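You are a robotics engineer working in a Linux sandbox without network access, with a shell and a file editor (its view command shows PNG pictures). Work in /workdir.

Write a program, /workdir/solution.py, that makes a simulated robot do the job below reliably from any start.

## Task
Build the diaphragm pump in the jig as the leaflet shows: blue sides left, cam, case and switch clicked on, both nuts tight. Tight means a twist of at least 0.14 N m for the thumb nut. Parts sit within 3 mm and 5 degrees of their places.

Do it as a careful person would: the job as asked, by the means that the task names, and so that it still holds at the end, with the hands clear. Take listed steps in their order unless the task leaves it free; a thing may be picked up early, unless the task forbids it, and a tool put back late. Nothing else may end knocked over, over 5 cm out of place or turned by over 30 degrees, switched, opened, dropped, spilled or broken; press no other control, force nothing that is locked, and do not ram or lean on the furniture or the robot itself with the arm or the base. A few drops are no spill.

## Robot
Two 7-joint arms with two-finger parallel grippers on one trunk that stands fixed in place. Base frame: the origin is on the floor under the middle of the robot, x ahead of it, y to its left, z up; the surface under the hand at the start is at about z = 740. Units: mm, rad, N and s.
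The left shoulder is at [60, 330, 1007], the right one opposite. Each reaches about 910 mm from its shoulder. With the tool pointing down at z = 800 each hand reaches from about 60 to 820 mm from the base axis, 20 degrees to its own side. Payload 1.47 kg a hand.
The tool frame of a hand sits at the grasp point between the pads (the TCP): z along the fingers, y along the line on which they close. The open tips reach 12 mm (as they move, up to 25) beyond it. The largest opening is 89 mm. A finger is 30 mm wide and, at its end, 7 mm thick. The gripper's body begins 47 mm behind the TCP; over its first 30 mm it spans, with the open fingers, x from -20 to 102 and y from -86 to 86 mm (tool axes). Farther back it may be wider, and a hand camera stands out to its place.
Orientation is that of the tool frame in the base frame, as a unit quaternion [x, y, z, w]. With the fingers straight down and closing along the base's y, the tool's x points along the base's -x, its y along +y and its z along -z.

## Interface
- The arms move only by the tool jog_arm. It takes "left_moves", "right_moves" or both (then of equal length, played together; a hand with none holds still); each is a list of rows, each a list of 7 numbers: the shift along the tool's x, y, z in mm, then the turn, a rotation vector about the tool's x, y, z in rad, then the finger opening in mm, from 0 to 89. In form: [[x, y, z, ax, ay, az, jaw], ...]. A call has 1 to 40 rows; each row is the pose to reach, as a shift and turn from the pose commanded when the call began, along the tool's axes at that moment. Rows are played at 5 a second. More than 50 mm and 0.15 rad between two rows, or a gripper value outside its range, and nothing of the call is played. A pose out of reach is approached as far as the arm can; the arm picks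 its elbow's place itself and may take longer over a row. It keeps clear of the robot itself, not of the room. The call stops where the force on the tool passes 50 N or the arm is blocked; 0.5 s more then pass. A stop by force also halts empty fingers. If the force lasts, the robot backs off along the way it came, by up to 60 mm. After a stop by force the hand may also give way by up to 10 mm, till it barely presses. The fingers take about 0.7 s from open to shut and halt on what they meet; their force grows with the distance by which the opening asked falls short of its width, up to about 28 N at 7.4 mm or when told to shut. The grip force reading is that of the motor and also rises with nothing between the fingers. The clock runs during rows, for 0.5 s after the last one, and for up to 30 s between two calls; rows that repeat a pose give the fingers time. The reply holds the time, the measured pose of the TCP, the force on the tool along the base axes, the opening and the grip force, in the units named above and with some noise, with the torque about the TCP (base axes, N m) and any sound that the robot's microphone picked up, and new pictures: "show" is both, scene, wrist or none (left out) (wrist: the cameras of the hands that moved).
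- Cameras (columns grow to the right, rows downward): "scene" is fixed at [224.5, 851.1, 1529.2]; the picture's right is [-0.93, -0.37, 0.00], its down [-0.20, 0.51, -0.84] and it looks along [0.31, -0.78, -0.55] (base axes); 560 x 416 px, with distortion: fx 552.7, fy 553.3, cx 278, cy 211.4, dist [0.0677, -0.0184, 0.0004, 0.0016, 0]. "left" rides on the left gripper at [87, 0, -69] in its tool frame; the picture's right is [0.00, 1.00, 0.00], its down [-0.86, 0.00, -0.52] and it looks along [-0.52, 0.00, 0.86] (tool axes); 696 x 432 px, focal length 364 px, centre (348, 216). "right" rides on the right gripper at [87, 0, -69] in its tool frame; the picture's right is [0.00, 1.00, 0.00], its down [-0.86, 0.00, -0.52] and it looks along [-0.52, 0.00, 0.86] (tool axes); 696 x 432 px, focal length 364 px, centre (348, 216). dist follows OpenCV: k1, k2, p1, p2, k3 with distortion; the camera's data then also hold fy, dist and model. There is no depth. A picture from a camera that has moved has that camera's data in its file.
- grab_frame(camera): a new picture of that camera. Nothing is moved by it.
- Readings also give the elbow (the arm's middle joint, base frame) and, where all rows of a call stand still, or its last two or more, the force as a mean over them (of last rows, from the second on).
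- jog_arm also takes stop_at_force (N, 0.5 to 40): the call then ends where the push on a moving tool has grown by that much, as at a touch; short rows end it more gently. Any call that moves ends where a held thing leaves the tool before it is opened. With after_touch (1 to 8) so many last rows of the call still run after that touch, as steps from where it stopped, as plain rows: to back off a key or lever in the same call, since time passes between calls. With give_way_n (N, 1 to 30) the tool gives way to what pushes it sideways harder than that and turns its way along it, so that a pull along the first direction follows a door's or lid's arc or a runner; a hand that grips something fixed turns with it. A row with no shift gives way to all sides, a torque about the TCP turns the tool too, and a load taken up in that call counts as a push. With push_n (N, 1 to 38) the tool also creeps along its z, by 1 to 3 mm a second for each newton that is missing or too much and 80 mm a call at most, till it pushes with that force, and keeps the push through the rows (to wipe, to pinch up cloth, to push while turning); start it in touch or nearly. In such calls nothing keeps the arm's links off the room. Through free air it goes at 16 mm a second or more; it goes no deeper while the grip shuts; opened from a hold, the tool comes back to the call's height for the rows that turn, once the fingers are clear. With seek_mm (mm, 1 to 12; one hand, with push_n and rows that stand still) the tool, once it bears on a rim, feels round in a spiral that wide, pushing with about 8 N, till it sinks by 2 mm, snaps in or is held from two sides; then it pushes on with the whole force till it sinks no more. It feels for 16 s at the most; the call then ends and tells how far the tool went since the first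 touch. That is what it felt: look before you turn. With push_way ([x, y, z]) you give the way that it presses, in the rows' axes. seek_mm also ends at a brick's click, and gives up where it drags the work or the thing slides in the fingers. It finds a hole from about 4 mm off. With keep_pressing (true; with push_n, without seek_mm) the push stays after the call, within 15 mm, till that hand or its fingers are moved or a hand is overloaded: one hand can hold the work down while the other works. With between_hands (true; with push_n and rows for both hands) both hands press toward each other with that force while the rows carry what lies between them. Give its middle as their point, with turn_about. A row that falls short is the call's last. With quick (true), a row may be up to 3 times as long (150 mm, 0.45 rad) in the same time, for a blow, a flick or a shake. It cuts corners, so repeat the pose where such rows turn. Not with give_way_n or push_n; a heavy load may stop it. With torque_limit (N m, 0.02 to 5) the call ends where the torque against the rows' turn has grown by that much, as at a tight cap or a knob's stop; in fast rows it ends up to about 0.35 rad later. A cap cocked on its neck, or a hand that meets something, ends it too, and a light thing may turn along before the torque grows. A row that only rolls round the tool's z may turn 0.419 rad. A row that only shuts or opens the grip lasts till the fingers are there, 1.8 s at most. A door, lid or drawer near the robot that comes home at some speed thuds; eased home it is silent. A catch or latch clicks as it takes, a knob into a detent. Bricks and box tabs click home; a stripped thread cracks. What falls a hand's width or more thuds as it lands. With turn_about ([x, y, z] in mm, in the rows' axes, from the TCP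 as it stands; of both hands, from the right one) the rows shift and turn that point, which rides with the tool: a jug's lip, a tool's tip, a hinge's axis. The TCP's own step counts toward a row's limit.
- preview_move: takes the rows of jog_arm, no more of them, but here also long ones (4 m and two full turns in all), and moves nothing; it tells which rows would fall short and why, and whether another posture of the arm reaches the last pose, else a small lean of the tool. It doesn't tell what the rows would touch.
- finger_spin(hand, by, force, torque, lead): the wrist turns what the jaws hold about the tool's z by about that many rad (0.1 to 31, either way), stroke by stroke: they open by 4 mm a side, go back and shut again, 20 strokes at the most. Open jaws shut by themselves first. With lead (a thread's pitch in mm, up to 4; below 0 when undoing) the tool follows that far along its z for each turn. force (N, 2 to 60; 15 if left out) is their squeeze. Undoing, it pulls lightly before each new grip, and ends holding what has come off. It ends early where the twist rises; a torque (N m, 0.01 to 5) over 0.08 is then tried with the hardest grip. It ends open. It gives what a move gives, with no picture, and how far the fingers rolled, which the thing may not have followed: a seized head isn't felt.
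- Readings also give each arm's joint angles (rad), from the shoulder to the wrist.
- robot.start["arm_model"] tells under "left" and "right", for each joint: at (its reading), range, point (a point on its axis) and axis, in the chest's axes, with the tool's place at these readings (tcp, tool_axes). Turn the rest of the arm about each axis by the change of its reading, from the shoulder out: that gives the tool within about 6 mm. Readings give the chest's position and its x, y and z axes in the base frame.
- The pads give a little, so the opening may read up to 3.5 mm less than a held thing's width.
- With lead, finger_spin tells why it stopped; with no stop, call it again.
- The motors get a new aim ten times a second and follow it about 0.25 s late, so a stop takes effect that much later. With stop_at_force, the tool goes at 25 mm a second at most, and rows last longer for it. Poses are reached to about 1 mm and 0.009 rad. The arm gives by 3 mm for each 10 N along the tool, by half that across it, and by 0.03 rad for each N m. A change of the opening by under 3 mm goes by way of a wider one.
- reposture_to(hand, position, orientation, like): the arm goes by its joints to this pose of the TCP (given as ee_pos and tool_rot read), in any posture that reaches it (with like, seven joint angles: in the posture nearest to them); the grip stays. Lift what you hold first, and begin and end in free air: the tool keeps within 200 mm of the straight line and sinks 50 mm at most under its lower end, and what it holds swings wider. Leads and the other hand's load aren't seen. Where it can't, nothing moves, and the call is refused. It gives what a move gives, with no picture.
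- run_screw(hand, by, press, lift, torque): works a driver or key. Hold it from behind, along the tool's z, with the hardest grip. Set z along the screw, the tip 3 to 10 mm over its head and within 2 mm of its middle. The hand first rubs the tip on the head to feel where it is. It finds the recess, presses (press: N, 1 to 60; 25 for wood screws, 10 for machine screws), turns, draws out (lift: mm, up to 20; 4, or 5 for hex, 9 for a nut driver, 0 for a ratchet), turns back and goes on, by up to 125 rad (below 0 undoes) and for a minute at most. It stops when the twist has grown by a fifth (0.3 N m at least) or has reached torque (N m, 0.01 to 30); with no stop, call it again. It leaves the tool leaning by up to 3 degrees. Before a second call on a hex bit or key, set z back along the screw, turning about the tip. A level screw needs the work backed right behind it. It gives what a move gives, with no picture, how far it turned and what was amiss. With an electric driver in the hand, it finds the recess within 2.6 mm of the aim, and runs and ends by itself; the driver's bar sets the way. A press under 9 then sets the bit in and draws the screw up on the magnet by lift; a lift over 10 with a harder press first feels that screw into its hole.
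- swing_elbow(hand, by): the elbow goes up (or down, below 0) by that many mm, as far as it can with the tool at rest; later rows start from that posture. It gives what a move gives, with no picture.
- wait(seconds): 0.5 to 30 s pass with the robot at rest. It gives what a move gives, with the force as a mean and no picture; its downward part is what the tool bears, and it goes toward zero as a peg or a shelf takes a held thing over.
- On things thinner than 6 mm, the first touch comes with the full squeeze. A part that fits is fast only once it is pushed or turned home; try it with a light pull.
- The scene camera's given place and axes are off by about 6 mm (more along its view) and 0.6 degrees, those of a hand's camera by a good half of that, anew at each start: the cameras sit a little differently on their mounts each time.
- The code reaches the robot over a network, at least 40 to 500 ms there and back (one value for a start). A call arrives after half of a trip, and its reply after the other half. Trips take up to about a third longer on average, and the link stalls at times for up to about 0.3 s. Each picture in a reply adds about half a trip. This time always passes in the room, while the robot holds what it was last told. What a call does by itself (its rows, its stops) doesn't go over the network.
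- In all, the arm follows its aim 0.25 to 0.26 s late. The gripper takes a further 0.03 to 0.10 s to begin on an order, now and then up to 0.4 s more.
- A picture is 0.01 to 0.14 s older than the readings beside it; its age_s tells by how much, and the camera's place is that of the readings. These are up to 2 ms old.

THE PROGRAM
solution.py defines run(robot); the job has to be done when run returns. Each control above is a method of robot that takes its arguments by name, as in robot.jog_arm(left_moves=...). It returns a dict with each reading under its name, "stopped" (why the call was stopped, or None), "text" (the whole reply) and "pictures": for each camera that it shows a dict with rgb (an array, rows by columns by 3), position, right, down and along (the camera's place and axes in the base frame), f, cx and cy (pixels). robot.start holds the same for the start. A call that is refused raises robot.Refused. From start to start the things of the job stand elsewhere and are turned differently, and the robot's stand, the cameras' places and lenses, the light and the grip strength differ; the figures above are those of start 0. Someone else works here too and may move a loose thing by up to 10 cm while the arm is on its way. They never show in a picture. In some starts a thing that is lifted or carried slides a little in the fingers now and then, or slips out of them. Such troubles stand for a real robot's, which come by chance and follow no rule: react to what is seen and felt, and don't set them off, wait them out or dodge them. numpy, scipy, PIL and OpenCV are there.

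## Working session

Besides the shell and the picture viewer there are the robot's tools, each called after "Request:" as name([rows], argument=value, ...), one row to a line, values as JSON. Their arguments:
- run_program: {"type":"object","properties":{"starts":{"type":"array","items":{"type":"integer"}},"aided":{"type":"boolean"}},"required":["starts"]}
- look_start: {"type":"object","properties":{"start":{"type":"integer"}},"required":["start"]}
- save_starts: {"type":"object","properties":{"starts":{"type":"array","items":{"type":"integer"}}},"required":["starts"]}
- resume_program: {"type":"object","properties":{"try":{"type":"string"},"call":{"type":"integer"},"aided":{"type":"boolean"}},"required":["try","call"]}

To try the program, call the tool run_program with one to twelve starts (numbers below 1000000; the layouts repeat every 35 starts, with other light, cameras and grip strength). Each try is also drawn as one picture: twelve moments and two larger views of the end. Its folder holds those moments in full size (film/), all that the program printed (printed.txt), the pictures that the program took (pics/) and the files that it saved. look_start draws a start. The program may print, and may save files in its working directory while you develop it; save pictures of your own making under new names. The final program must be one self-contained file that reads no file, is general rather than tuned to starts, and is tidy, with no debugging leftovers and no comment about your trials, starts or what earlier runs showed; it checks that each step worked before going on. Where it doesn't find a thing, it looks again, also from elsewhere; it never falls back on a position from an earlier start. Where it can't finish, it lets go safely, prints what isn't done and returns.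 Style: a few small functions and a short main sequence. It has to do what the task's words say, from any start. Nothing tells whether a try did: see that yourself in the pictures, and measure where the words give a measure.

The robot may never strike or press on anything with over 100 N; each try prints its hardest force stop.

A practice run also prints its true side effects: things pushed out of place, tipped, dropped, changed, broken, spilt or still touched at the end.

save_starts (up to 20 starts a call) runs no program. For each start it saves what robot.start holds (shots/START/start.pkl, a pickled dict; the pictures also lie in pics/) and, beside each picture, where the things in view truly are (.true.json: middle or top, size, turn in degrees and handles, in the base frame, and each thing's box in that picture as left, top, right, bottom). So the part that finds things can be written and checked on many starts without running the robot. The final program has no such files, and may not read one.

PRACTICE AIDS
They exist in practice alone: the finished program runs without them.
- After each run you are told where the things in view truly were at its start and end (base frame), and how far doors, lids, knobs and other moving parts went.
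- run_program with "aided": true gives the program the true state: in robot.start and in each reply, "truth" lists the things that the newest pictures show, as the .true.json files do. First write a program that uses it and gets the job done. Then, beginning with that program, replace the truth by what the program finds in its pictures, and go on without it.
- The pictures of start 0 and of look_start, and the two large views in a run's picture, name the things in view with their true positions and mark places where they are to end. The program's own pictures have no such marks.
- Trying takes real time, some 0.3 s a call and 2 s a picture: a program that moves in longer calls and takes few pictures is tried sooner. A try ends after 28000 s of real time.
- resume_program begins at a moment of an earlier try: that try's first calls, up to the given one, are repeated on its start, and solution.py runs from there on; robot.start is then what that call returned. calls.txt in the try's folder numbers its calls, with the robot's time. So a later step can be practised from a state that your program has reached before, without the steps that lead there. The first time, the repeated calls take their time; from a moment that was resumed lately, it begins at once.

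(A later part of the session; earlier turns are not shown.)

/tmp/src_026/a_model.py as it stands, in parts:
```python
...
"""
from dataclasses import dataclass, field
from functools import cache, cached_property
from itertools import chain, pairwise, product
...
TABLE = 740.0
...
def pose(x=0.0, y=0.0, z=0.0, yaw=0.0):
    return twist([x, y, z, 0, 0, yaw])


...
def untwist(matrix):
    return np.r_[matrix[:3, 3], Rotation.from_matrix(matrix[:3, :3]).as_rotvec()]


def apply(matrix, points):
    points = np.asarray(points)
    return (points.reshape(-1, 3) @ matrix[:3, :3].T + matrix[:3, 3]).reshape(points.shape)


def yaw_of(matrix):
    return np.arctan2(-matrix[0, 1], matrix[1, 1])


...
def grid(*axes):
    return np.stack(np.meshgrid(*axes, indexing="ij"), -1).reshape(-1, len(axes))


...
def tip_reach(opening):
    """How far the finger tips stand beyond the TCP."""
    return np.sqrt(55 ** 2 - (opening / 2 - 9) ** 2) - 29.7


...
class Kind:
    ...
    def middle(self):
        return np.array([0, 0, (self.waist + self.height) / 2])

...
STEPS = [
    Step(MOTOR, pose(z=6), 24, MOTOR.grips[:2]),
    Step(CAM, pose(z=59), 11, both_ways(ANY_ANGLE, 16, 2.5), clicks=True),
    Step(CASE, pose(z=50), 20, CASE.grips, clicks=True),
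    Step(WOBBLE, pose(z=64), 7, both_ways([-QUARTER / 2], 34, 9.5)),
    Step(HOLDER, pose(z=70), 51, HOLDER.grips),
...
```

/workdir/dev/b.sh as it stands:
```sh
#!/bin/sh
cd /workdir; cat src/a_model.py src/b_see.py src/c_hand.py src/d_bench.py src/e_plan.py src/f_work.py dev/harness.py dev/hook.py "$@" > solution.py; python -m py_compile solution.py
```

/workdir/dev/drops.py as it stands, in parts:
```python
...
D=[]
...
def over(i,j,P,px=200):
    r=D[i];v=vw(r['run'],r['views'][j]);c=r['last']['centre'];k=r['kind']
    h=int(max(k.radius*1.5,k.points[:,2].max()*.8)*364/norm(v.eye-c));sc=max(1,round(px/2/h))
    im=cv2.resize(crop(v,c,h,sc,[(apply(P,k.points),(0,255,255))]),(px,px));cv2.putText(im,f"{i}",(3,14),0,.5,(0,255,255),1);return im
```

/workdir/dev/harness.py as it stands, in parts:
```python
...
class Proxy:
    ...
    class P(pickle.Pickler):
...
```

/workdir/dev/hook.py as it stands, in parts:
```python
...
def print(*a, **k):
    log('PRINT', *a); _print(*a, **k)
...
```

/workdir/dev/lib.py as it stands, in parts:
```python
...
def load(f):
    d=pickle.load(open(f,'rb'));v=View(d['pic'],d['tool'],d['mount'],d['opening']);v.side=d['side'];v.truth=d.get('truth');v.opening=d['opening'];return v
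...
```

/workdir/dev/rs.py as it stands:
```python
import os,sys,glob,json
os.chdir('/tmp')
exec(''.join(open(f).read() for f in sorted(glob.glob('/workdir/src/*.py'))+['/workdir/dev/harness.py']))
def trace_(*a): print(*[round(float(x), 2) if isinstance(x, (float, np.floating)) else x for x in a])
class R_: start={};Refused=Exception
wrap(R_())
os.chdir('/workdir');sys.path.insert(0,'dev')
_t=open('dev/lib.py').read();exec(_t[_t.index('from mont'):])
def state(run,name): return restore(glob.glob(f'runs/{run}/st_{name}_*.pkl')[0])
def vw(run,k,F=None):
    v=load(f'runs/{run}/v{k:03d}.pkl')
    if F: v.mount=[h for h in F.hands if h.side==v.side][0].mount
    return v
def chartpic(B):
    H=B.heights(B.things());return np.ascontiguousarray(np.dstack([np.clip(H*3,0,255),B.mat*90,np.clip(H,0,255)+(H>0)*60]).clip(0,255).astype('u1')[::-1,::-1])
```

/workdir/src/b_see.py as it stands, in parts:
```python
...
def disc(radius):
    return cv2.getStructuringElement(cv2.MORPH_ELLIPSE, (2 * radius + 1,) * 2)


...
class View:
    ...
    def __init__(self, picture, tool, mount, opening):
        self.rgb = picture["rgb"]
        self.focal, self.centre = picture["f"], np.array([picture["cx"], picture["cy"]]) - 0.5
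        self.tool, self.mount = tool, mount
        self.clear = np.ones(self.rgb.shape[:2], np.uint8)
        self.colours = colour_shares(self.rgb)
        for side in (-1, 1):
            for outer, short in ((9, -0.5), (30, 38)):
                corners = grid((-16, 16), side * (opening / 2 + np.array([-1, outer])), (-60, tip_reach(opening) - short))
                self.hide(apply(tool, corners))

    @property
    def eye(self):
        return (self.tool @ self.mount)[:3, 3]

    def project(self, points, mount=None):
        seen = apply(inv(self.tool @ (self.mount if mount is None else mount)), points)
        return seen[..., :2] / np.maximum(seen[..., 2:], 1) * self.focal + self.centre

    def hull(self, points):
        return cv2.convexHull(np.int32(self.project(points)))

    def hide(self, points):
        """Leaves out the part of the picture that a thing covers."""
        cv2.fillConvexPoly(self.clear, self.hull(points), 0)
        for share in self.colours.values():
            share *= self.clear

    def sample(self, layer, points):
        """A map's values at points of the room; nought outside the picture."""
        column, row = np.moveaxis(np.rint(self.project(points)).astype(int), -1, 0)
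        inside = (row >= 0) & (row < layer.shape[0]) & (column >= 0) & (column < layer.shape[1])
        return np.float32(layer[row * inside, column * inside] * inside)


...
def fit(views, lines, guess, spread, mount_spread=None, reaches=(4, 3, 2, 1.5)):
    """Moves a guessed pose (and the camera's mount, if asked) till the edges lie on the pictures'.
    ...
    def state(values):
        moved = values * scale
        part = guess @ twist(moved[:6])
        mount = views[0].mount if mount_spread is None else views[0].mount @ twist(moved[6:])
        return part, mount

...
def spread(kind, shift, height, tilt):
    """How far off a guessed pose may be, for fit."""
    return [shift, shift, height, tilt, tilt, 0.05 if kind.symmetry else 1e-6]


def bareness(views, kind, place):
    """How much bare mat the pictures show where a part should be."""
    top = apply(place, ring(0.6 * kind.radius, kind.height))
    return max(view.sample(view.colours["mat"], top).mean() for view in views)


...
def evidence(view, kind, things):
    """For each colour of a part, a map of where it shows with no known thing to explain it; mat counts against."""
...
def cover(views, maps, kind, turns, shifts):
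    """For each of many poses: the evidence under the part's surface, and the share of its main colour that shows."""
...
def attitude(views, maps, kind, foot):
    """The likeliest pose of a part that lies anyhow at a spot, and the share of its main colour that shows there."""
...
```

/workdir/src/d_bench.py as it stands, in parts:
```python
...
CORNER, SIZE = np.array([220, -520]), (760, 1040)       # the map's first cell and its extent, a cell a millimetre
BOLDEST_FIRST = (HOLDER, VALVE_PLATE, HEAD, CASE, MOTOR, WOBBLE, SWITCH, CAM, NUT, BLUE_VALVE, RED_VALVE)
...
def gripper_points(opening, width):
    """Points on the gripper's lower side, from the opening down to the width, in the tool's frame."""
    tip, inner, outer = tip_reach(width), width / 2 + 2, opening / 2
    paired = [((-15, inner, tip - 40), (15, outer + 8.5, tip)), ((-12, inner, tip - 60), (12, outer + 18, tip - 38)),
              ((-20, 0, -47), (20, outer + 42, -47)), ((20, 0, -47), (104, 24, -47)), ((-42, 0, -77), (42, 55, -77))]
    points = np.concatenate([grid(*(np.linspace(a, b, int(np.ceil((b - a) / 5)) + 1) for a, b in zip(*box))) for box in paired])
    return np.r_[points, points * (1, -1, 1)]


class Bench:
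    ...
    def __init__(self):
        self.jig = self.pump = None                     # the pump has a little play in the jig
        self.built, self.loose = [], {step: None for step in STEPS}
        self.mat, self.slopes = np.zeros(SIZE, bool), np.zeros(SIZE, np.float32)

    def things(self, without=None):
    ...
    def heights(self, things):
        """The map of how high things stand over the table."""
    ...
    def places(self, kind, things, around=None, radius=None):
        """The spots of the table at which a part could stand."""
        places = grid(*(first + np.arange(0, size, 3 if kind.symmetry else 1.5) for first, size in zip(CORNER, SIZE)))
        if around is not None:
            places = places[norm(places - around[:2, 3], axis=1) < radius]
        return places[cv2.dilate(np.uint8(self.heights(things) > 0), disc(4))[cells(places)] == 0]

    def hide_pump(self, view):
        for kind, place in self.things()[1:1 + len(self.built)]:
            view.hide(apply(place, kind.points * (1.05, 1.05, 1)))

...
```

```bash
cd /workdir && grep -h 'TRAVEL FAILED' runs/026_*/log.txt | cut -c1-620 | head -8; python - <<'E'
import pickle
s=pickle.load(open('shots/3/start.pkl','rb'))
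m=s['arm_model']['left']
for k,v in m.items(): print(k,v)
E
```

```text
TRAVEL FAILED left goal [540.04 125.   895.66] roll 1.4095509539969973 tilt 0.4193655627355841 at [750.   81.8 895.6] 2.714314681856376 0.3155762041939907 joints [-0.195, 1.606, 1.555, 0.929, -1.632, 1.241, 0.136] -> [-0.326, 1.429, 1.66, 1.141, -1.564, 1.405, 0.047] [352.7, 371.5, 1053.6] | left joints allow a turn about the tool's z of: [2.967, -2.967] heard: thud stopped in row 10 (left hand): the held thing left the tool; the commanded pose is now the measured one
TRAVEL FAILED right goal [380.04 185.   883.15] roll 2.9301313857978597 tilt 0.8356330967241165 at [ 735.1 -262.6  884. ] 1.5461771587722049 0.01199539465300702 joints [-0.49, 1.6, 1.641, 1.056, -1.634, 1.62, -1.141] -> [-0.456, 1.438, 1.745, 0.986, -1.553, 1.778, -1.15] [341.8, -409.3, 1056.3] | right joints allow a turn about the tool's z of: [4.189, -1.745] stopped in row 8 (right hand): the held thing left the tool; the commanded pose is now the measured one
TRAVEL FAILED right goal [380.03 -14.85 898.47] roll 2.4281338765090017 tilt 0.8330871261780214 at [630.3 -24.6 897.7] 0.6662081601599902 0.30850116052458404 joints [-0.143, 1.635, 1.669, 1.059, -1.768, 1.508, -2.466] -> [-0.45, 1.545, 1.82, 1.637, -1.714, 1.571, -1.772] [345.8, -408.1, 1029.7] | right joints allow a turn about the tool's z of: [4.887, -1.222] heard: thud stopped in row 15 (right hand): the held thing left the tool; the commanded pose is now the measured one
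TRAVEL FAILED left goal [380.03 245.15 872.34] roll 2.8289636940958927 tilt 1.154097167057483 at [387.6 239.3 874.3] 2.771898807189961 1.1078651700500335 joints [-0.735, 1.365, 1.457, 1.946, -1.417, 1.393, -0.922] -> [-2.478, 0.641, 2.525, 3.082, -3.012, 0.497, 1.932] [-33.4, 442.1, 1266.8] | left hand out of reach, approached as far as the arm can: row 1 (row 1: the arm would meet the robot's body; short by 11.0 mm and 0.07 rad) left joints allow a turn about the tool's z of: [5.236, 0.0]
TRAVEL FAILED left goal [339.88 132.1  964.73] roll 2.678646812065875 tilt 0.39999999999999997 at [377.6 166.3 889.9] 2.8236621864600107 0.7695855592214206 joints [-2.461, 0.393, 3.021, 3.163, 0.243, -0.412, -0.616] -> [-2.496, 0.456, 3.081, 3.161, 0.286, -0.347, -0.635] [-2.5, 381.6, 1293.1] | left hand out of reach, approached as far as the arm can: row 1 (row 1: joint 3, 4 at its end (1 is at the shoulder); short by 8.0 mm and 0.035 rad) left joints allow a turn about the tool's z of: [2.443, 0.0]
TRAVEL FAILED left goal [763.19  81.16 867.89] roll 0.7248065927904644 tilt 0.3000000000000001 at [521.1 134.6 883.7] 2.017800162418213 0.552472745124743 joints [-2.496, 0.456, 3.081, 3.161, 0.286, -0.347, -0.635] -> [-0.679, 0.963, 1.6, 2.187, 1.552, -1.009, -3.058] [278.8, 437.8, 1176.3] | left hand out of reach, approached as far as the arm can: row 1 (row 1: joint 7 at its end (1 is at the shoulder); short by 10.0 mm and 0.052 rad) left joints allow a turn about the tool's z of: [0.0, -6.109]
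TRAVEL FAILED left goal [613.58 176.62 864.97] roll 1.2733235457997183 tilt 0.0 at [606.2 181.9 879.6] 1.2545555659188365 0.012805913391904561 joints [1.134, 0.553, -1.726, 2.068, -2.557, -1.234, -0.335] -> [0.4, 1.251, -0.878, 0.449, -2.318, -1.58, 1.049] [343.6, 254.3, 1066.4] | left hand out of reach, approached as far as the arm can: row 1 (row 1: the arm is stretched; short by 8.0 mm and 0.0 rad) left joints allow a turn about the tool's z of: [4.014, -2.094]
TRAVEL FAILED left goal [553.94 -40.2  842.26] roll 1.4285434746317054 tilt 0.0 at [573.5  75.5 875.1] 1.3469173510583663 0.03688414138964812 joints [0.456, 1.236, -1.058, 0.539, -2.169, -1.6, 0.981] -> [0.635, 1.321, -1.267, 0.463, -1.944, -1.627, 1.08] [322.8, 197.6, 1064.9] | left hand out of reach, approached as far as the arm can: row 3 (row 3: joint 6 at its end (1 is at the shoulder); short by 10.0 mm and 0.017 rad) left joints allow a turn about the tool's z of: [4.189, -1.92]
at [0.69639, -0.18658, -0.22567, 2.12232, -0.04451, 1.20166, -2.65063]
range [[-3.05433, 3.05433], [-2.02458, 2.05949], [-3.05433, 3.05433], [-0.05236, 3.15905], [-3.05433, 3.05433], [-1.65806, 3.10669], [-3.05433, 3.05433]]
point [[60.0, 330.0, 0.0], [60.0, 330.0, 0.0], [18.3, 364.9, 287.9], [64.4, 341.6, 297.4], [372.4, 181.0, 246.0], [372.4, 181.0, 246.0], [439.4, 145.2, 149.0]]
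axis [[0.0, 0.0, -1.0], [0.6415, 0.7671, 0.0], [0.1424, -0.119, -0.9826], [0.4566, 0.8887, -0.0415], [-0.8226, 0.4395, 0.3609], [0.4712, 0.882, 0.0], [0.0001, 0.0, 1.0]]
slides [False, False, False, False, False, False, False]
tcp [439.4, 145.2, -0.8]
tool_axes [[-1.0, -0.0003, 0.0001], [-0.0003, 1.0, 0.0], [-0.0001, 0.0, -1.0]]
```

```bash
cd /workdir && grep -n -E 'finger_spin|PRINT|== done' runs/025_start1/log.txt | tail -22 | cut -c1-420; grep -n -E 'finger_spin' runs/025_start2/log.txt | cut -c1-420
```

```text
98:== done wobble plate, cpu 2
116:== done diaphragm holder, cpu 2
135:PRINT Trying again: the fingers missed the valve plate.
156:== done valve plate, cpu 6
174:== done blue inlet valve, cpu 2
192:== done red outlet valve, cpu 2
220:== done pump head, cpu 4
234:   #364 t833 finger_spin left {'by': 13, 'lead': 0.8, 'torque': 0.26} pos [641.8 146.5 887.2] F [-0.7 -0.5  0.1] T [-0.01  0.03  0.01] w 33.9 g 0.1 | fingers rolled: 13.003 strokes: 6
235:   #368 t886 finger_spin left {'by': 13, 'lead': 0.8, 'torque': 0.26} pos [641.4 144.8 885.3] F [ 0.7 -0.3  0.8] T [-0.02 -0.01  0.03] w 32.6 g 0.0 | fingers rolled: 13.003 strokes: 6
236:   #372 t938 finger_spin left {'by': 13, 'lead': 0.8, 'torque': 0.26} pos [641.6 145.5 885.5] F [-1.   0.5 -0.5] T [-0.01 -0.04  0.01] w 32.6 g 0.0 | fingers rolled: 13.003 strokes: 5
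237:   #378 t1000 finger_spin left {'by': 13, 'lead': 0.8, 'torque': 0.26} pos [641.8 144.6 888.4] F [ 0.2 -0.6 -1.1] T [0.01 0.   0.01] w 33.6 g 0.0 | fingers rolled: 13.003 strokes: 5
238:   #384 t1066 finger_spin left {'by': 13, 'lead': 0.8, 'torque': 0.26} pos [641.5 145.4 887.8] F [ 0.6  0.2 -0.8] T [-0.04 -0.01 -0.01] w 32.8 g 0.1 | fingers rolled: 6.353 strokes: 7 stopped: the twist at the wrist rose to the torque asked for
243:== done thumb nut, cpu 2
257:   #411 t1161 finger_spin left {'by': 13, 'lead': 0.8, 'torque': 0.26} pos [677.6 105.9 887.7] F [-0.6  0.  -0.2] T [ 0.01 -0.04  0.02] w 32.7 g 0.0 | fingers rolled: 13.003 strokes: 6
258:   #416 t1214 finger_spin left {'by': 13, 'lead': 0.8, 'torque': 0.26} pos [677.8 105.8 887. ] F [-0.3 -0.1  0.5] T [-0.01  0.02  0.01] w 32.4 g 0.1 | fingers rolled: 13.003 strokes: 5
259:   #422 t1269 finger_spin left {'by': 13, 'lead': 0.8, 'torque': 0.26} pos [678.2 106.6 885.7] F [1.  0.5 0.2] T [0. 0. 0.] w 32.7 g 0.0 | fingers rolled: 13.003 strokes: 5
260:   #428 t1330 finger_spin left {'by': 13, 'lead': 0.8, 'torque': 0.26} pos [677.9 105.9 887. ] F [ 0.  -0.9 -0.2] T [0.02 0.01 0.01] w 33.6 g 0.1 | fingers rolled: 13.003 strokes: 5
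261:   #431 t1398 finger_spin left {'by': 13, 'lead': 0.8, 'torque': 0.26} pos [678.5 106.4 887.4] F [ 0.4 -0.6  0.3] T [0.03 0.02 0.  ] w 32.6 g 0.0 | fingers rolled: 13.003 strokes: 6
262:   #437 t1475 finger_spin left {'by': 13, 'lead': 0.8, 'torque': 0.26} pos [677.9 105.5 887.2] F [-0.7  0.1 -0.1] T [-0.04  0.06  0.01] w 33.5 g 0.0 | fingers rolled: 11.257 strokes: 7
263:   #443 t1537 finger_spin left {'by': 13, 'lead': 0.8, 'torque': 0.26} pos [678.  106.4 887.7] F [ 0.5 -0.6 -0.3] T [ 0.01  0.03 -0.02] w 32.9 g 0.1 | fingers rolled: 13.003 strokes: 6
264:PRINT Trying again: the thumb nut does not get tight.
284:PRINT Stopped: there is no room to take hold of the thumb nut.
234:   #364 t767 finger_spin left {'by': 13, 'lead': 0.8, 'torque': 0.26} pos [641.7  44.2 887.9] F [ 0.1 -0.5 -0.3] T [ 0.01 -0.03  0.01] w 33.9 g 0.1 | fingers rolled: 13.003 strokes: 5
235:   #367 t826 finger_spin left {'by': 13, 'lead': 0.8, 'torque': 0.26} pos [642.3  45.3 885.9] F [-0.2 -0.1  1. ] T [-0.03 -0.02 -0.01] w 32.5 g 0.1 | fingers rolled: 13.003 strokes: 6
236:   #373 t879 finger_spin left {'by': 13, 'lead': 0.8, 'torque': 0.26} pos [641.7  45.2 884.5] F [-0.3  0.   0.6] T [-0.02  0.01  0.  ] w 33.1 g 0.1 | fingers rolled: 13.003 strokes: 6
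237:   #376 t895 finger_spin left {'by': 13, 'lead': 0.8, 'torque': 0.26} pos [642.2  44.1 887.4] F [-0.1 -0.6 -0.6] T [-0.01  0.04  0.02] w 33.5 g 0.1 | fingers rolled: 0.681 strokes: 2 stopped: the twist at the wrist rose to the torque asked for
256:   #404 t983 finger_spin left {'by': 13, 'lead': 0.8, 'torque': 0.26} pos [678.6   6.4 886.7] F [ 0.1  0.3 -0.5] T [ 0.02  0.   -0.03] w 32.7 g 0.1 | fingers rolled: 13.003 strokes: 5
257:   #410 t1045 finger_spin left {'by': 13, 'lead': 0.8, 'torque': 0.26} pos [678.9   5.4 885.7] F [ 0.8 -0.2 -0.9] T [ 0.02  0.01 -0.04] w 32.8 g 0.0 | fingers rolled: 13.003 strokes: 6
258:   #414 t1114 finger_spin left {'by': 13, 'lead': 0.8, 'torque': 0.26} pos [677.7   7.  886.6] F [ 0.4 -0.2 -0.8] T [ 0.02 -0.02 -0.04] w 33.6 g 0.1 | fingers rolled: 12.776 strokes: 8 stopped: the twist at the wrist rose to the torque asked for
```

```bash
cd /workdir && for f in runs/02[2-6]_*/log.txt; do awk -v F=$(basename $(dirname $f)) '/ plan /{p=$0} /taken/{t=NR} /carried/{c=$0} /left the tool/ && !/TRAVEL/{print F, substr(p,1,75), "|", substr($0,1,75), "| row", substr($0,index($0,"stopped in row")+15,3)} /slid in|slipped out/{print F, "SLID", substr(p,1,60), c}' $f; done | sed 's/  */ /g' | cut -c1-200
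```

```text
023_start17 SLID [154] plan crank case left [633.9 158.97 740. 0. 0. [166] carried [-1.61 -0. -0.04 -0.22 -0.03 -0.48] 0.47 51.8
023_start17 SLID [303] plan red outlet valve left [ 525.95 -102.37 740. [314] carried [ 0.44 1.49 0.14 -0.02 -0.08 0. ] 0.35 13.8
023_start17 SLID [318] plan red outlet valve left [ 525.65 -102.33 740. [330] carried [ 1.53 0.45 0.1 -0.04 0.12 -0. ] 0.39 13.6
024_start0 [210] plan valve plate right [ 745.82 -146.84 -2.67] roll 2.93 lean 0.0 c | #219 t430 jog_arm right {} pos [ 740.1 -137.3 897.7] F [0. 0.2 0.2] T | row 11 
024_start13 [209] plan valve plate right [ 717.68 -204.73 -1.25] roll 1.44 lean 0.0 c | #219 t462 jog_arm right {} pos [ 708.9 -166.6 898.6] F [ 0.1 1.7 -0.4] | row 10 
024_start3 SLID [76] plan motor left [708.37 52.06 -1.84] roll 0.14 lean 0 [88] carried -13 0.8 29.6
025_start20 SLID [212] plan diaphragm holder left [614.68 260.41 -1.15] roll [229] carried -17 0.52 51.7
025_start20 SLID [261] plan valve plate right [ 766.47 -172.63 -1.89] roll [273] carried -9 0.65 51.9
025_start20 [518] plan thumb nut left [420. 55.3 0.04] roll 1.48 lean 0.0 cost 0. | #529 t1059 jog_arm left {} pos [672.7 57.9 908.4] F [ 0.4 0.4 -0.1] T | row 16 
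025_start34 [106] plan motor left [479.95 145.28 -0.77] roll 1.21 lean 0.0 cost 0.46 g | #120 t271 jog_arm left {} pos [595.3 132.6 835.4] F [-0.3 0.3 -0.4] T [ | row 10 
025_start4 [86] plan motor right [451.6 37.02 1.02] roll 1.3 lean 0.0 cost 0.6 goa | #96 t249 jog_arm right {} pos [480.2 34.3 877.9] F [ 0.1 -0.8 0.6] T [ | row 8 (
025_start5 [307] plan pump head right [ 607.58 -150.7 -1.73] roll 2.01 lean 0.0 cos | #321 t579 jog_arm right {} pos [407.2 -96.3 804.5] F [-0.6 0.2 0.5] T | row 11 
025_start5 [391] plan thumb nut left [402.64 179.02 0.39] roll 1.59 lean 0.0 cost 0. | #401 t891 jog_arm left {} pos [402.7 178.4 910.3] F [ 0.2 0.4 -0.2] T [ | row 7 (
025_start7 [84] plan motor left [805.38 85.85 -2.44] roll 2.59 lean 0.45 cost 3.35 g | #94 t201 jog_arm left {} pos [528.2 26.7 882.9] F [-1. -0.1 -0.2] T [ | row 14 
025_start7 SLID [263] plan diaphragm holder left [511.6 247.73 -0.94] roll [274] carried -4 0.81 51.9
025_start7 [383] plan red outlet valve left [439.83 5.53 -0.01] roll 1.42 lean 0.0 | #394 t729 jog_arm left {} pos [650.3 108.6 904.3] F [ 0.3 0.1 -0.7] T [ | row 16 
026_start37 [178] plan valve plate left [775.93 74.83 2.53] roll 2.87 lean 0.3 cost | #188 t421 jog_arm left {} pos [750. 81.8 895.6] F [ 0.9 1.2 -0.1] T [ | row 10 
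026_start37 [240] plan pump head right [ 734.18 -240.02 1.71] roll 1.53 lean 0.0 cos | #249 t549 jog_arm right {} pos [ 735.1 -262.6 884. ] F [ 0.3 -0.2 0. ] | row 8 (
026_start43 [109] plan valve plate right [708.19 -27.49 1.8 ] roll 0.2 lean 0.15 cost | #121 t304 jog_arm right {} pos [630.3 -24.6 897.7] F [ 0.1 -0.4 -0.3] T | row 15 
```

```bash
cd /workdir && python - <<'E'
p='src/b_see.py';s=open(p).read()
s=s.replace('''        for side in (-1, 1):
            for outer, short in ((9, -0.5), (30, 38)):
                corners = grid((-16, 16), side * (opening / 2 + np.array([-1, outer])), (-60, tip_reach(opening) - short))
                self.hide(apply(tool, corners))
''','''        self.hide([apply(tool, grid((-16, 16), side * (opening / 2 + np.array([-1, outer])), (-60, tip_reach(opening) - short)))
                   for side in (-1, 1) for outer, short in ((9, -0.5), (30, 38))])
''')
s=s.replace('''    def hide(self, points):
        """Leaves out the part of the picture that a thing covers."""
        cv2.fillConvexPoly(self.clear, self.hull(points), 0)
        for share in self.colours.values():
            share *= self.clear
''','''    def hide(self, bodies):
        """Leaves out the parts of the picture that some bodies cover."""
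        self.clear = self.clear.copy()
        for points in bodies:
            cv2.fillConvexPoly(self.clear, self.hull(points), 0)
        self.colours = {colour: share * self.clear for colour, share in self.colours.items()}
        return self
''')
open(p,'w').write(s)
p='src/a_model.py';s=open(p).read()
s=s.replace("from dataclasses import dataclass, field\n","from copy import copy\nfrom dataclasses import dataclass, field\n")
s=s.replace('''    @property
    def turns(self):''','''    @property
    def tipping(self):
        """The tilt at which it falls over."""
        reaches = norm(self.points[self.points[:, 2] == 0], axis=1)
        return np.arctan2(reaches[reaches > 1].min(), self.middle[2])

    @property
    def turns(self):''')
open(p,'w').write(s)
p='src/d_bench.py';s=open(p).read()
s=s.replace('''        self.built, self.loose = [], {step: None for step in STEPS}
''','''        self.built, self.loose = [], {step: None for step in STEPS}
        self.standing = set()                           # the loose parts that are known to stand upright
''')
s=s[:s.index('    def hide_pump(self, view):')]+'''    def masked(self, views):
        """The pictures without the pump, whose parts look like loose ones."""
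        pump = [apply(place, kind.points * (1.05, 1.05, 1)) for kind, place in self.things()[1:1 + len(self.built)]]
        return [copy(view).hide(pump) for view in views] if pump else views

    def forget(self, step):
        self.loose[step] = None
        self.standing.discard(step)

    def update(self, views):
        """Forgets the places at which the pictures show bare mat, and looks for the parts that have none."""
        views = self.masked(views)
        for step, place in self.loose.items():
            if place is not None and bareness(views, step.kind, place) > 0.75:
                self.forget(step)
        for step in sorted(self.loose, key=lambda step: BOLDEST_FIRST.index(step.kind)):
            if self.loose[step] is None:
                self.loose[step] = self.find(step, views)

    def find(self, step, views, around=None, radius=None):
        """The pose of a loose part that stands in the pictures, or None."""
        return find(views, step.kind, self.places(step.kind, self.things(step), around, radius))

    def blots(self, step, views, around=None, radius=None):
        """The few spots, on the table or on top of things, that show most of a part's colour with nothing to explain it."""
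        kind, things = step.kind, self.things(step)
        feet = grid(*(first + np.arange(0, size, 2) for first, size in zip(CORNER, SIZE))).reshape(SIZE[0] // 2, -1, 2)
        feet = np.dstack([feet, TABLE + cv2.erode(self.heights(things), disc(3))[::2, ::2]])
        middles = feet + (0, 0, min(kind.radius, kind.height / 2))
        shown = sum(view.sample(evidence(view, kind, things)[kind.colour].clip(0), middles) for view in views)
        shown *= (self.slopes[::2, ::2] == 0) / (0.5 + sum(view.sample(view.clear, middles) for view in views))
        score = cv2.GaussianBlur(shown, (0, 0), kind.radius / 4) - cv2.GaussianBlur(shown, (0, 0), kind.radius)
        if around is not None:
            score *= norm(feet[..., :2] - around[:2, 3], axis=2) < radius
        found = []
        while len(found) < 3 and score.max() > 0.03:
            foot = feet[np.unravel_index(score.argmax(), score.shape)]
            trace_("blot", foot, score.max())
            found.append(pose(*foot))
            score *= norm(feet[..., :2] - foot[:2], axis=2) > kind.radius + 20
        return found

    def study(self, step, views, guess):
        """Notes how a part stands or lies near a spot that the pictures show from all sides, if it is there."""
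        kind, masked = step.kind, self.masked(views)
        self.forget(step)
        place = self.find(step, masked, guess, 40)
        if place is not None:
            place, _, met = fit(masked, kind.edges, place, spread(kind, 1.5, 0.1, 0.001), reaches=(3, 2, 1.5))
            trace_("study upright", untwist(place), met)
            if met > 0.35:
                self.loose[step] = pose(*place[:2, 3], TABLE, yaw_of(place))
                self.standing.add(step)
                return
        for blot in self.blots(step, views, guess, 50)[:1]:
            place, share = attitude(views, [evidence(view, kind, self.things()) for view in views], kind, blot[:3, 3])
            trace_("study fallen", place[:3, 3], place[:3, 2], share)
            if share > 0.22:
                self.loose[step] = place
'''
s=s.replace('''((20, 0, -47), (104, 24, -47)), ((-42, 0, -77), (42, 55, -77))]''','''((20, 0, -47), (104, 24, -47)), ((-42, 0, -77), (42, 55, -77)),
              ((-50, 0, -280), (-50, 50, -90))]''')
open(p,'w').write(s)
E
cat > /tmp/b.py <<'E'
exec(open('/workdir/dev/drops.py').read())
def tl(P): return np.degrees(np.arccos(np.clip(P[2,2],-1,1)))
L=[]
def trace_(*a): L.append(a)
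for i,r in enumerate(D):
    if i%2!=int(sys.argv[1]): continue
    F=state(r['run'],f"drop{r['step']}");B=F.bench;st=STEPS[r['step']];k=st.kind;B.standing=set();B.loose[st]=None
    V=[vw(r['run'],j) for j in r['views']];c=np.array(r['last']['centre']);t=time.time()
    L.clear();bl=B.blots(st,V[:1]);far=' '.join(f"{norm((a[1]-c)[:2]):.0f}:{a[2]:.2f}" for a in L)
    L.clear();B.study(st,V[1:],pose(*c[:2],TABLE));P=B.loose[st]
    near=' '.join(f"{norm((a[1]-c)[:2]):.0f}:{a[2]:.2f}" if a[0]=='blot' else f"{a[0][6]}{a[-1]:.2f}" for a in L)
    ok=P is not None and abs(tl(P)-r['last']['tilt'])<12 and norm((apply(P,(0,0,k.points[:,2].max()/2))-c)[:2])<4 and (st in B.standing)==(r['last']['tilt']<5)
    print(f"{k.name[:6]:6s} {i:2d} {r['last']['tilt']:3d}",far,'|',near,'' if ok else f"BAD {P is not None and round(tl(P))}",flush=True)
E
export OMP_NUM_THREADS=1 OPENBLAS_NUM_THREADS=1; time (python /tmp/b.py 0 > /tmp/o0 2>&1 & python /tmp/b.py 1 > /tmp/o1 2>&1; wait); cat /tmp/o0 /tmp/o1 | sort | sed 's/  */ /g'
```

```text
blue i 6 90 1:0.51 174:0.13 230:0.05 | 1:0.65 f0.90 
blue i 19 0 191:0.21 245:0.08 | BAD False
blue i 23 90 3:0.51 198:0.10 | 0:0.66 f0.84 
blue i 38 0 121:0.45 2:0.40 165:0.13 | u0.74 
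blue i 52 90 1:0.50 91:0.25 | 1:0.64 f0.83 
blue i 66 90 1:0.51 | 3:0.60 f0.85 
blue i 76 0 2:0.40 | u0.86 
cam 2 0 1:0.51 318:0.17 46:0.13 | u0.51 
cam 13 180 1:0.49 406:0.07 428:0.04 | u0.83 BAD 0
cam 27 0 1:0.51 225:0.19 223:0.18 | u0.73 
cam 35 90 3:0.43 | u0.22 3:0.56 f0.78 
cam 43 0 1:0.51 348:0.06 | u0.74 
cam 48 180 2:0.51 220:0.09 125:0.07 | u0.82 BAD 0
cam 63 0 1:0.51 278:0.25 232:0.14 | u0.74 
cam 78 0 1:0.51 327:0.24 419:0.15 | u0.78 
crank 4 95 20:0.32 205:0.04 | 30:0.38 f0.69 
crank 14 0 4:0.34 252:0.16 | u0.72 
crank 30 95 25:0.28 | 35:0.41 f0.58 
crank 33 123 16:0.38 99:0.20 349:0.17 | 32:0.41 48:0.05 f0.29 BAD 90
crank 47 95 12:0.41 167:0.17 | 17:0.43 f0.71 
crank 62 0 5:0.33 234:0.13 | u0.74 
crank 77 95 17:0.42 172:0.14 436:0.12 | 19:0.43 f0.84 
diaphr 1 0 200:0.38 251:0.34 307:0.33 | u0.40 
diaphr 31 0 12:0.14 42:0.06 | u0.63 
diaphr 40 159 9:0.45 | 7:0.57 f0.88 BAD 180
diaphr 55 0 316:0.26 232:0.24 163:0.23 | u0.78 
diaphr 58 0 14:0.15 169:0.14 40:0.06 | u0.63 
diaphr 70 0 15:0.16 455:0.10 475:0.10 | u0.75 
motor 3 90 5:0.44 287:0.40 225:0.31 | 3:0.56 f0.39 
motor 12 90 1:0.30 185:0.25 489:0.24 | 6:0.39 f0.28 
motor 26 90 4:0.46 441:0.41 353:0.36 | 3:0.60 38:0.03 f0.51 
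motor 57 90 6:0.42 352:0.32 296:0.31 | 9:0.59 f0.41 
motor 60 90 1:0.45 401:0.44 256:0.43 | 3:0.58 36:0.06 f0.51 
motor 74 90 6:0.48 529:0.43 495:0.40 | 6:0.59 f0.50 
pressu 7 0 4:0.41 | u0.72 
pressu 17 0 425:0.50 | BAD False
pressu 24 90 2:0.51 | 2:0.65 f0.80 
pressu 37 90 2:0.51 | 1:0.64 f0.81 
pressu 45 90 1:0.51 | 1:0.65 f0.83 
pressu 54 90 5:0.50 | 2:0.65 f0.82 
pressu 65 0 5:0.37 | u0.90 
pressu 68 90 1:0.50 | 1:0.65 f0.82 
pump h 22 0 3:0.31 | u0.81 
pump h 39 0 4:0.34 227:0.12 127:0.12 | u0.47 
pump h 41 0 3:0.33 | u0.37 
pump h 49 0 2:0.35 235:0.15 236:0.14 | u0.65 
pump h 61 0 2:0.34 232:0.09 | u0.68 
pump h 75 0 1:0.33 204:0.04 110:0.03 | u0.76 
red ou 10 90 1:0.51 262:0.05 | 1:0.65 f0.96 
red ou 11 90 2:0.39 218:0.06 353:0.05 | 4:0.49 f0.72 
red ou 21 90 0:0.51 328:0.11 268:0.07 | 0:0.65 f0.94 
red ou 32 90 86:0.50 | 1:0.41 f0.42 
red ou 42 90 1:0.50 164:0.04 | 1:0.62 f0.92 
red ou 50 90 1:0.51 257:0.07 161:0.03 | 1:0.65 f0.90 
red ou 73 0 1:0.44 | u0.75 
thumb 0 0 2:0.51 382:0.09 | u0.42 
thumb 9 180 0:0.51 345:0.20 323:0.16 | u0.24 0:0.65 f0.84 
thumb 15 90 3:0.31 247:0.23 239:0.16 | u0.30 3:0.51 f0.78 
thumb 18 90 89:0.49 264:0.18 247:0.18 | BAD False
thumb 20 180 1:0.50 334:0.16 321:0.07 | u0.19 1:0.64 f0.79 
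thumb 28 0 1:0.50 458:0.13 211:0.05 | u0.55 
thumb 34 0 3:0.50 307:0.29 381:0.25 | u0.65 
thumb 36 180 1:0.49 236:0.19 269:0.18 | u0.21 1:0.63 f0.81 
thumb 51 0 1:0.50 366:0.05 | u0.55 
thumb 59 180 1:0.50 146:0.05 | u0.21 1:0.64 f0.81 
thumb 69 180 0:0.50 168:0.07 | u0.22 0:0.63 f0.80 
thumb 71 90 4:0.49 | u0.33 3:0.61 f0.94 
valve 8 0 2:0.22 362:0.08 338:0.07 | u0.75 
valve 25 0 1:0.25 438:0.08 469:0.07 | u0.75 
valve 44 19 6:0.27 137:0.11 | 9:0.33 46:0.04 f0.60 BAD 5
valve 56 0 2:0.26 474:0.10 497:0.09 | u0.64 
valve 67 30 214:0.33 148:0.32 9:0.29 | 7:0.33 f0.63 BAD 0
valve 72 0 2:0.25 502:0.07 480:0.06 | u0.62 
wobble 5 0 2:0.43 | u0.59 
wobble 16 180 1:0.51 148:0.08 127:0.05 | 1:0.65 f0.99 
wobble 29 0 2:0.43 279:0.16 292:0.15 | u0.62 
wobble 46 0 88:0.44 | u0.38 
wobble 53 180 1:0.51 346:0.15 383:0.15 | u0.23 1:0.65 f1.00 
wobble 64 0 62:0.42 377:0.22 326:0.17 | 3:0.35 50:0.09 f0.24 BAD 2
wobble 79 0 1:0.43 364:0.19 280:0.15 | u0.80 
real	4m17.202s
user	6m57.054s
sys	0m54.710s
```

```bash
cd /workdir && sed -i 's/middles = feet + (0, 0, min(kind.radius, kind.height \/ 2))/middles = feet + (0, 0, (kind.radius + kind.height) \/ 3)/' src/d_bench.py && cat > /tmp/c.py <<'E'
exec(open('/workdir/dev/drops.py').read())
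L=[]
def trace_(*a): L.append(a)
ims=[]
for i in (60,74,1,34):
    r=D[i];F=state(r['run'],f"drop{r['step']}");B=F.bench;st=STEPS[r['step']];k=st.kind;B.standing=set();B.loose[st]=None
    v=vw(r['run'],r['views'][0]);L.clear();bl=B.blots(st,[v]);im=np.ascontiguousarray(v.rgb.astype('u1'))
    for b in bl:
        print(i,b[:3,3]);cv2.circle(im,tuple(np.int32(v.project(b[:3,3]+(0,0,(k.radius+k.height)/3)))),14,(255,0,255),2)
    ims.append(cv2.resize(im,None,fx=.75,fy=.75,interpolation=cv2.INTER_AREA))
cv2.imwrite('/tmp/m.png',np.vstack([np.hstack(ims[:2]),np.hstack(ims[2:])])[...,::-1])
E
python /tmp/c.py
```

```text
60 [408. -78. 740.]
60 [ 746. -284.  740.]
60 [824. 134. 740.]
74 [ 332. -256.  740.]
74 [786.  -4. 740.]
74 [784. -58. 740.]
1 [ 652. -246.  740.]
1 [ 706. -242.  740.]
1 [ 768. -238.  740.]
34 [426.  84. 740.]
34 [504. 378. 740.]
34 [658. 378. 740.]
```

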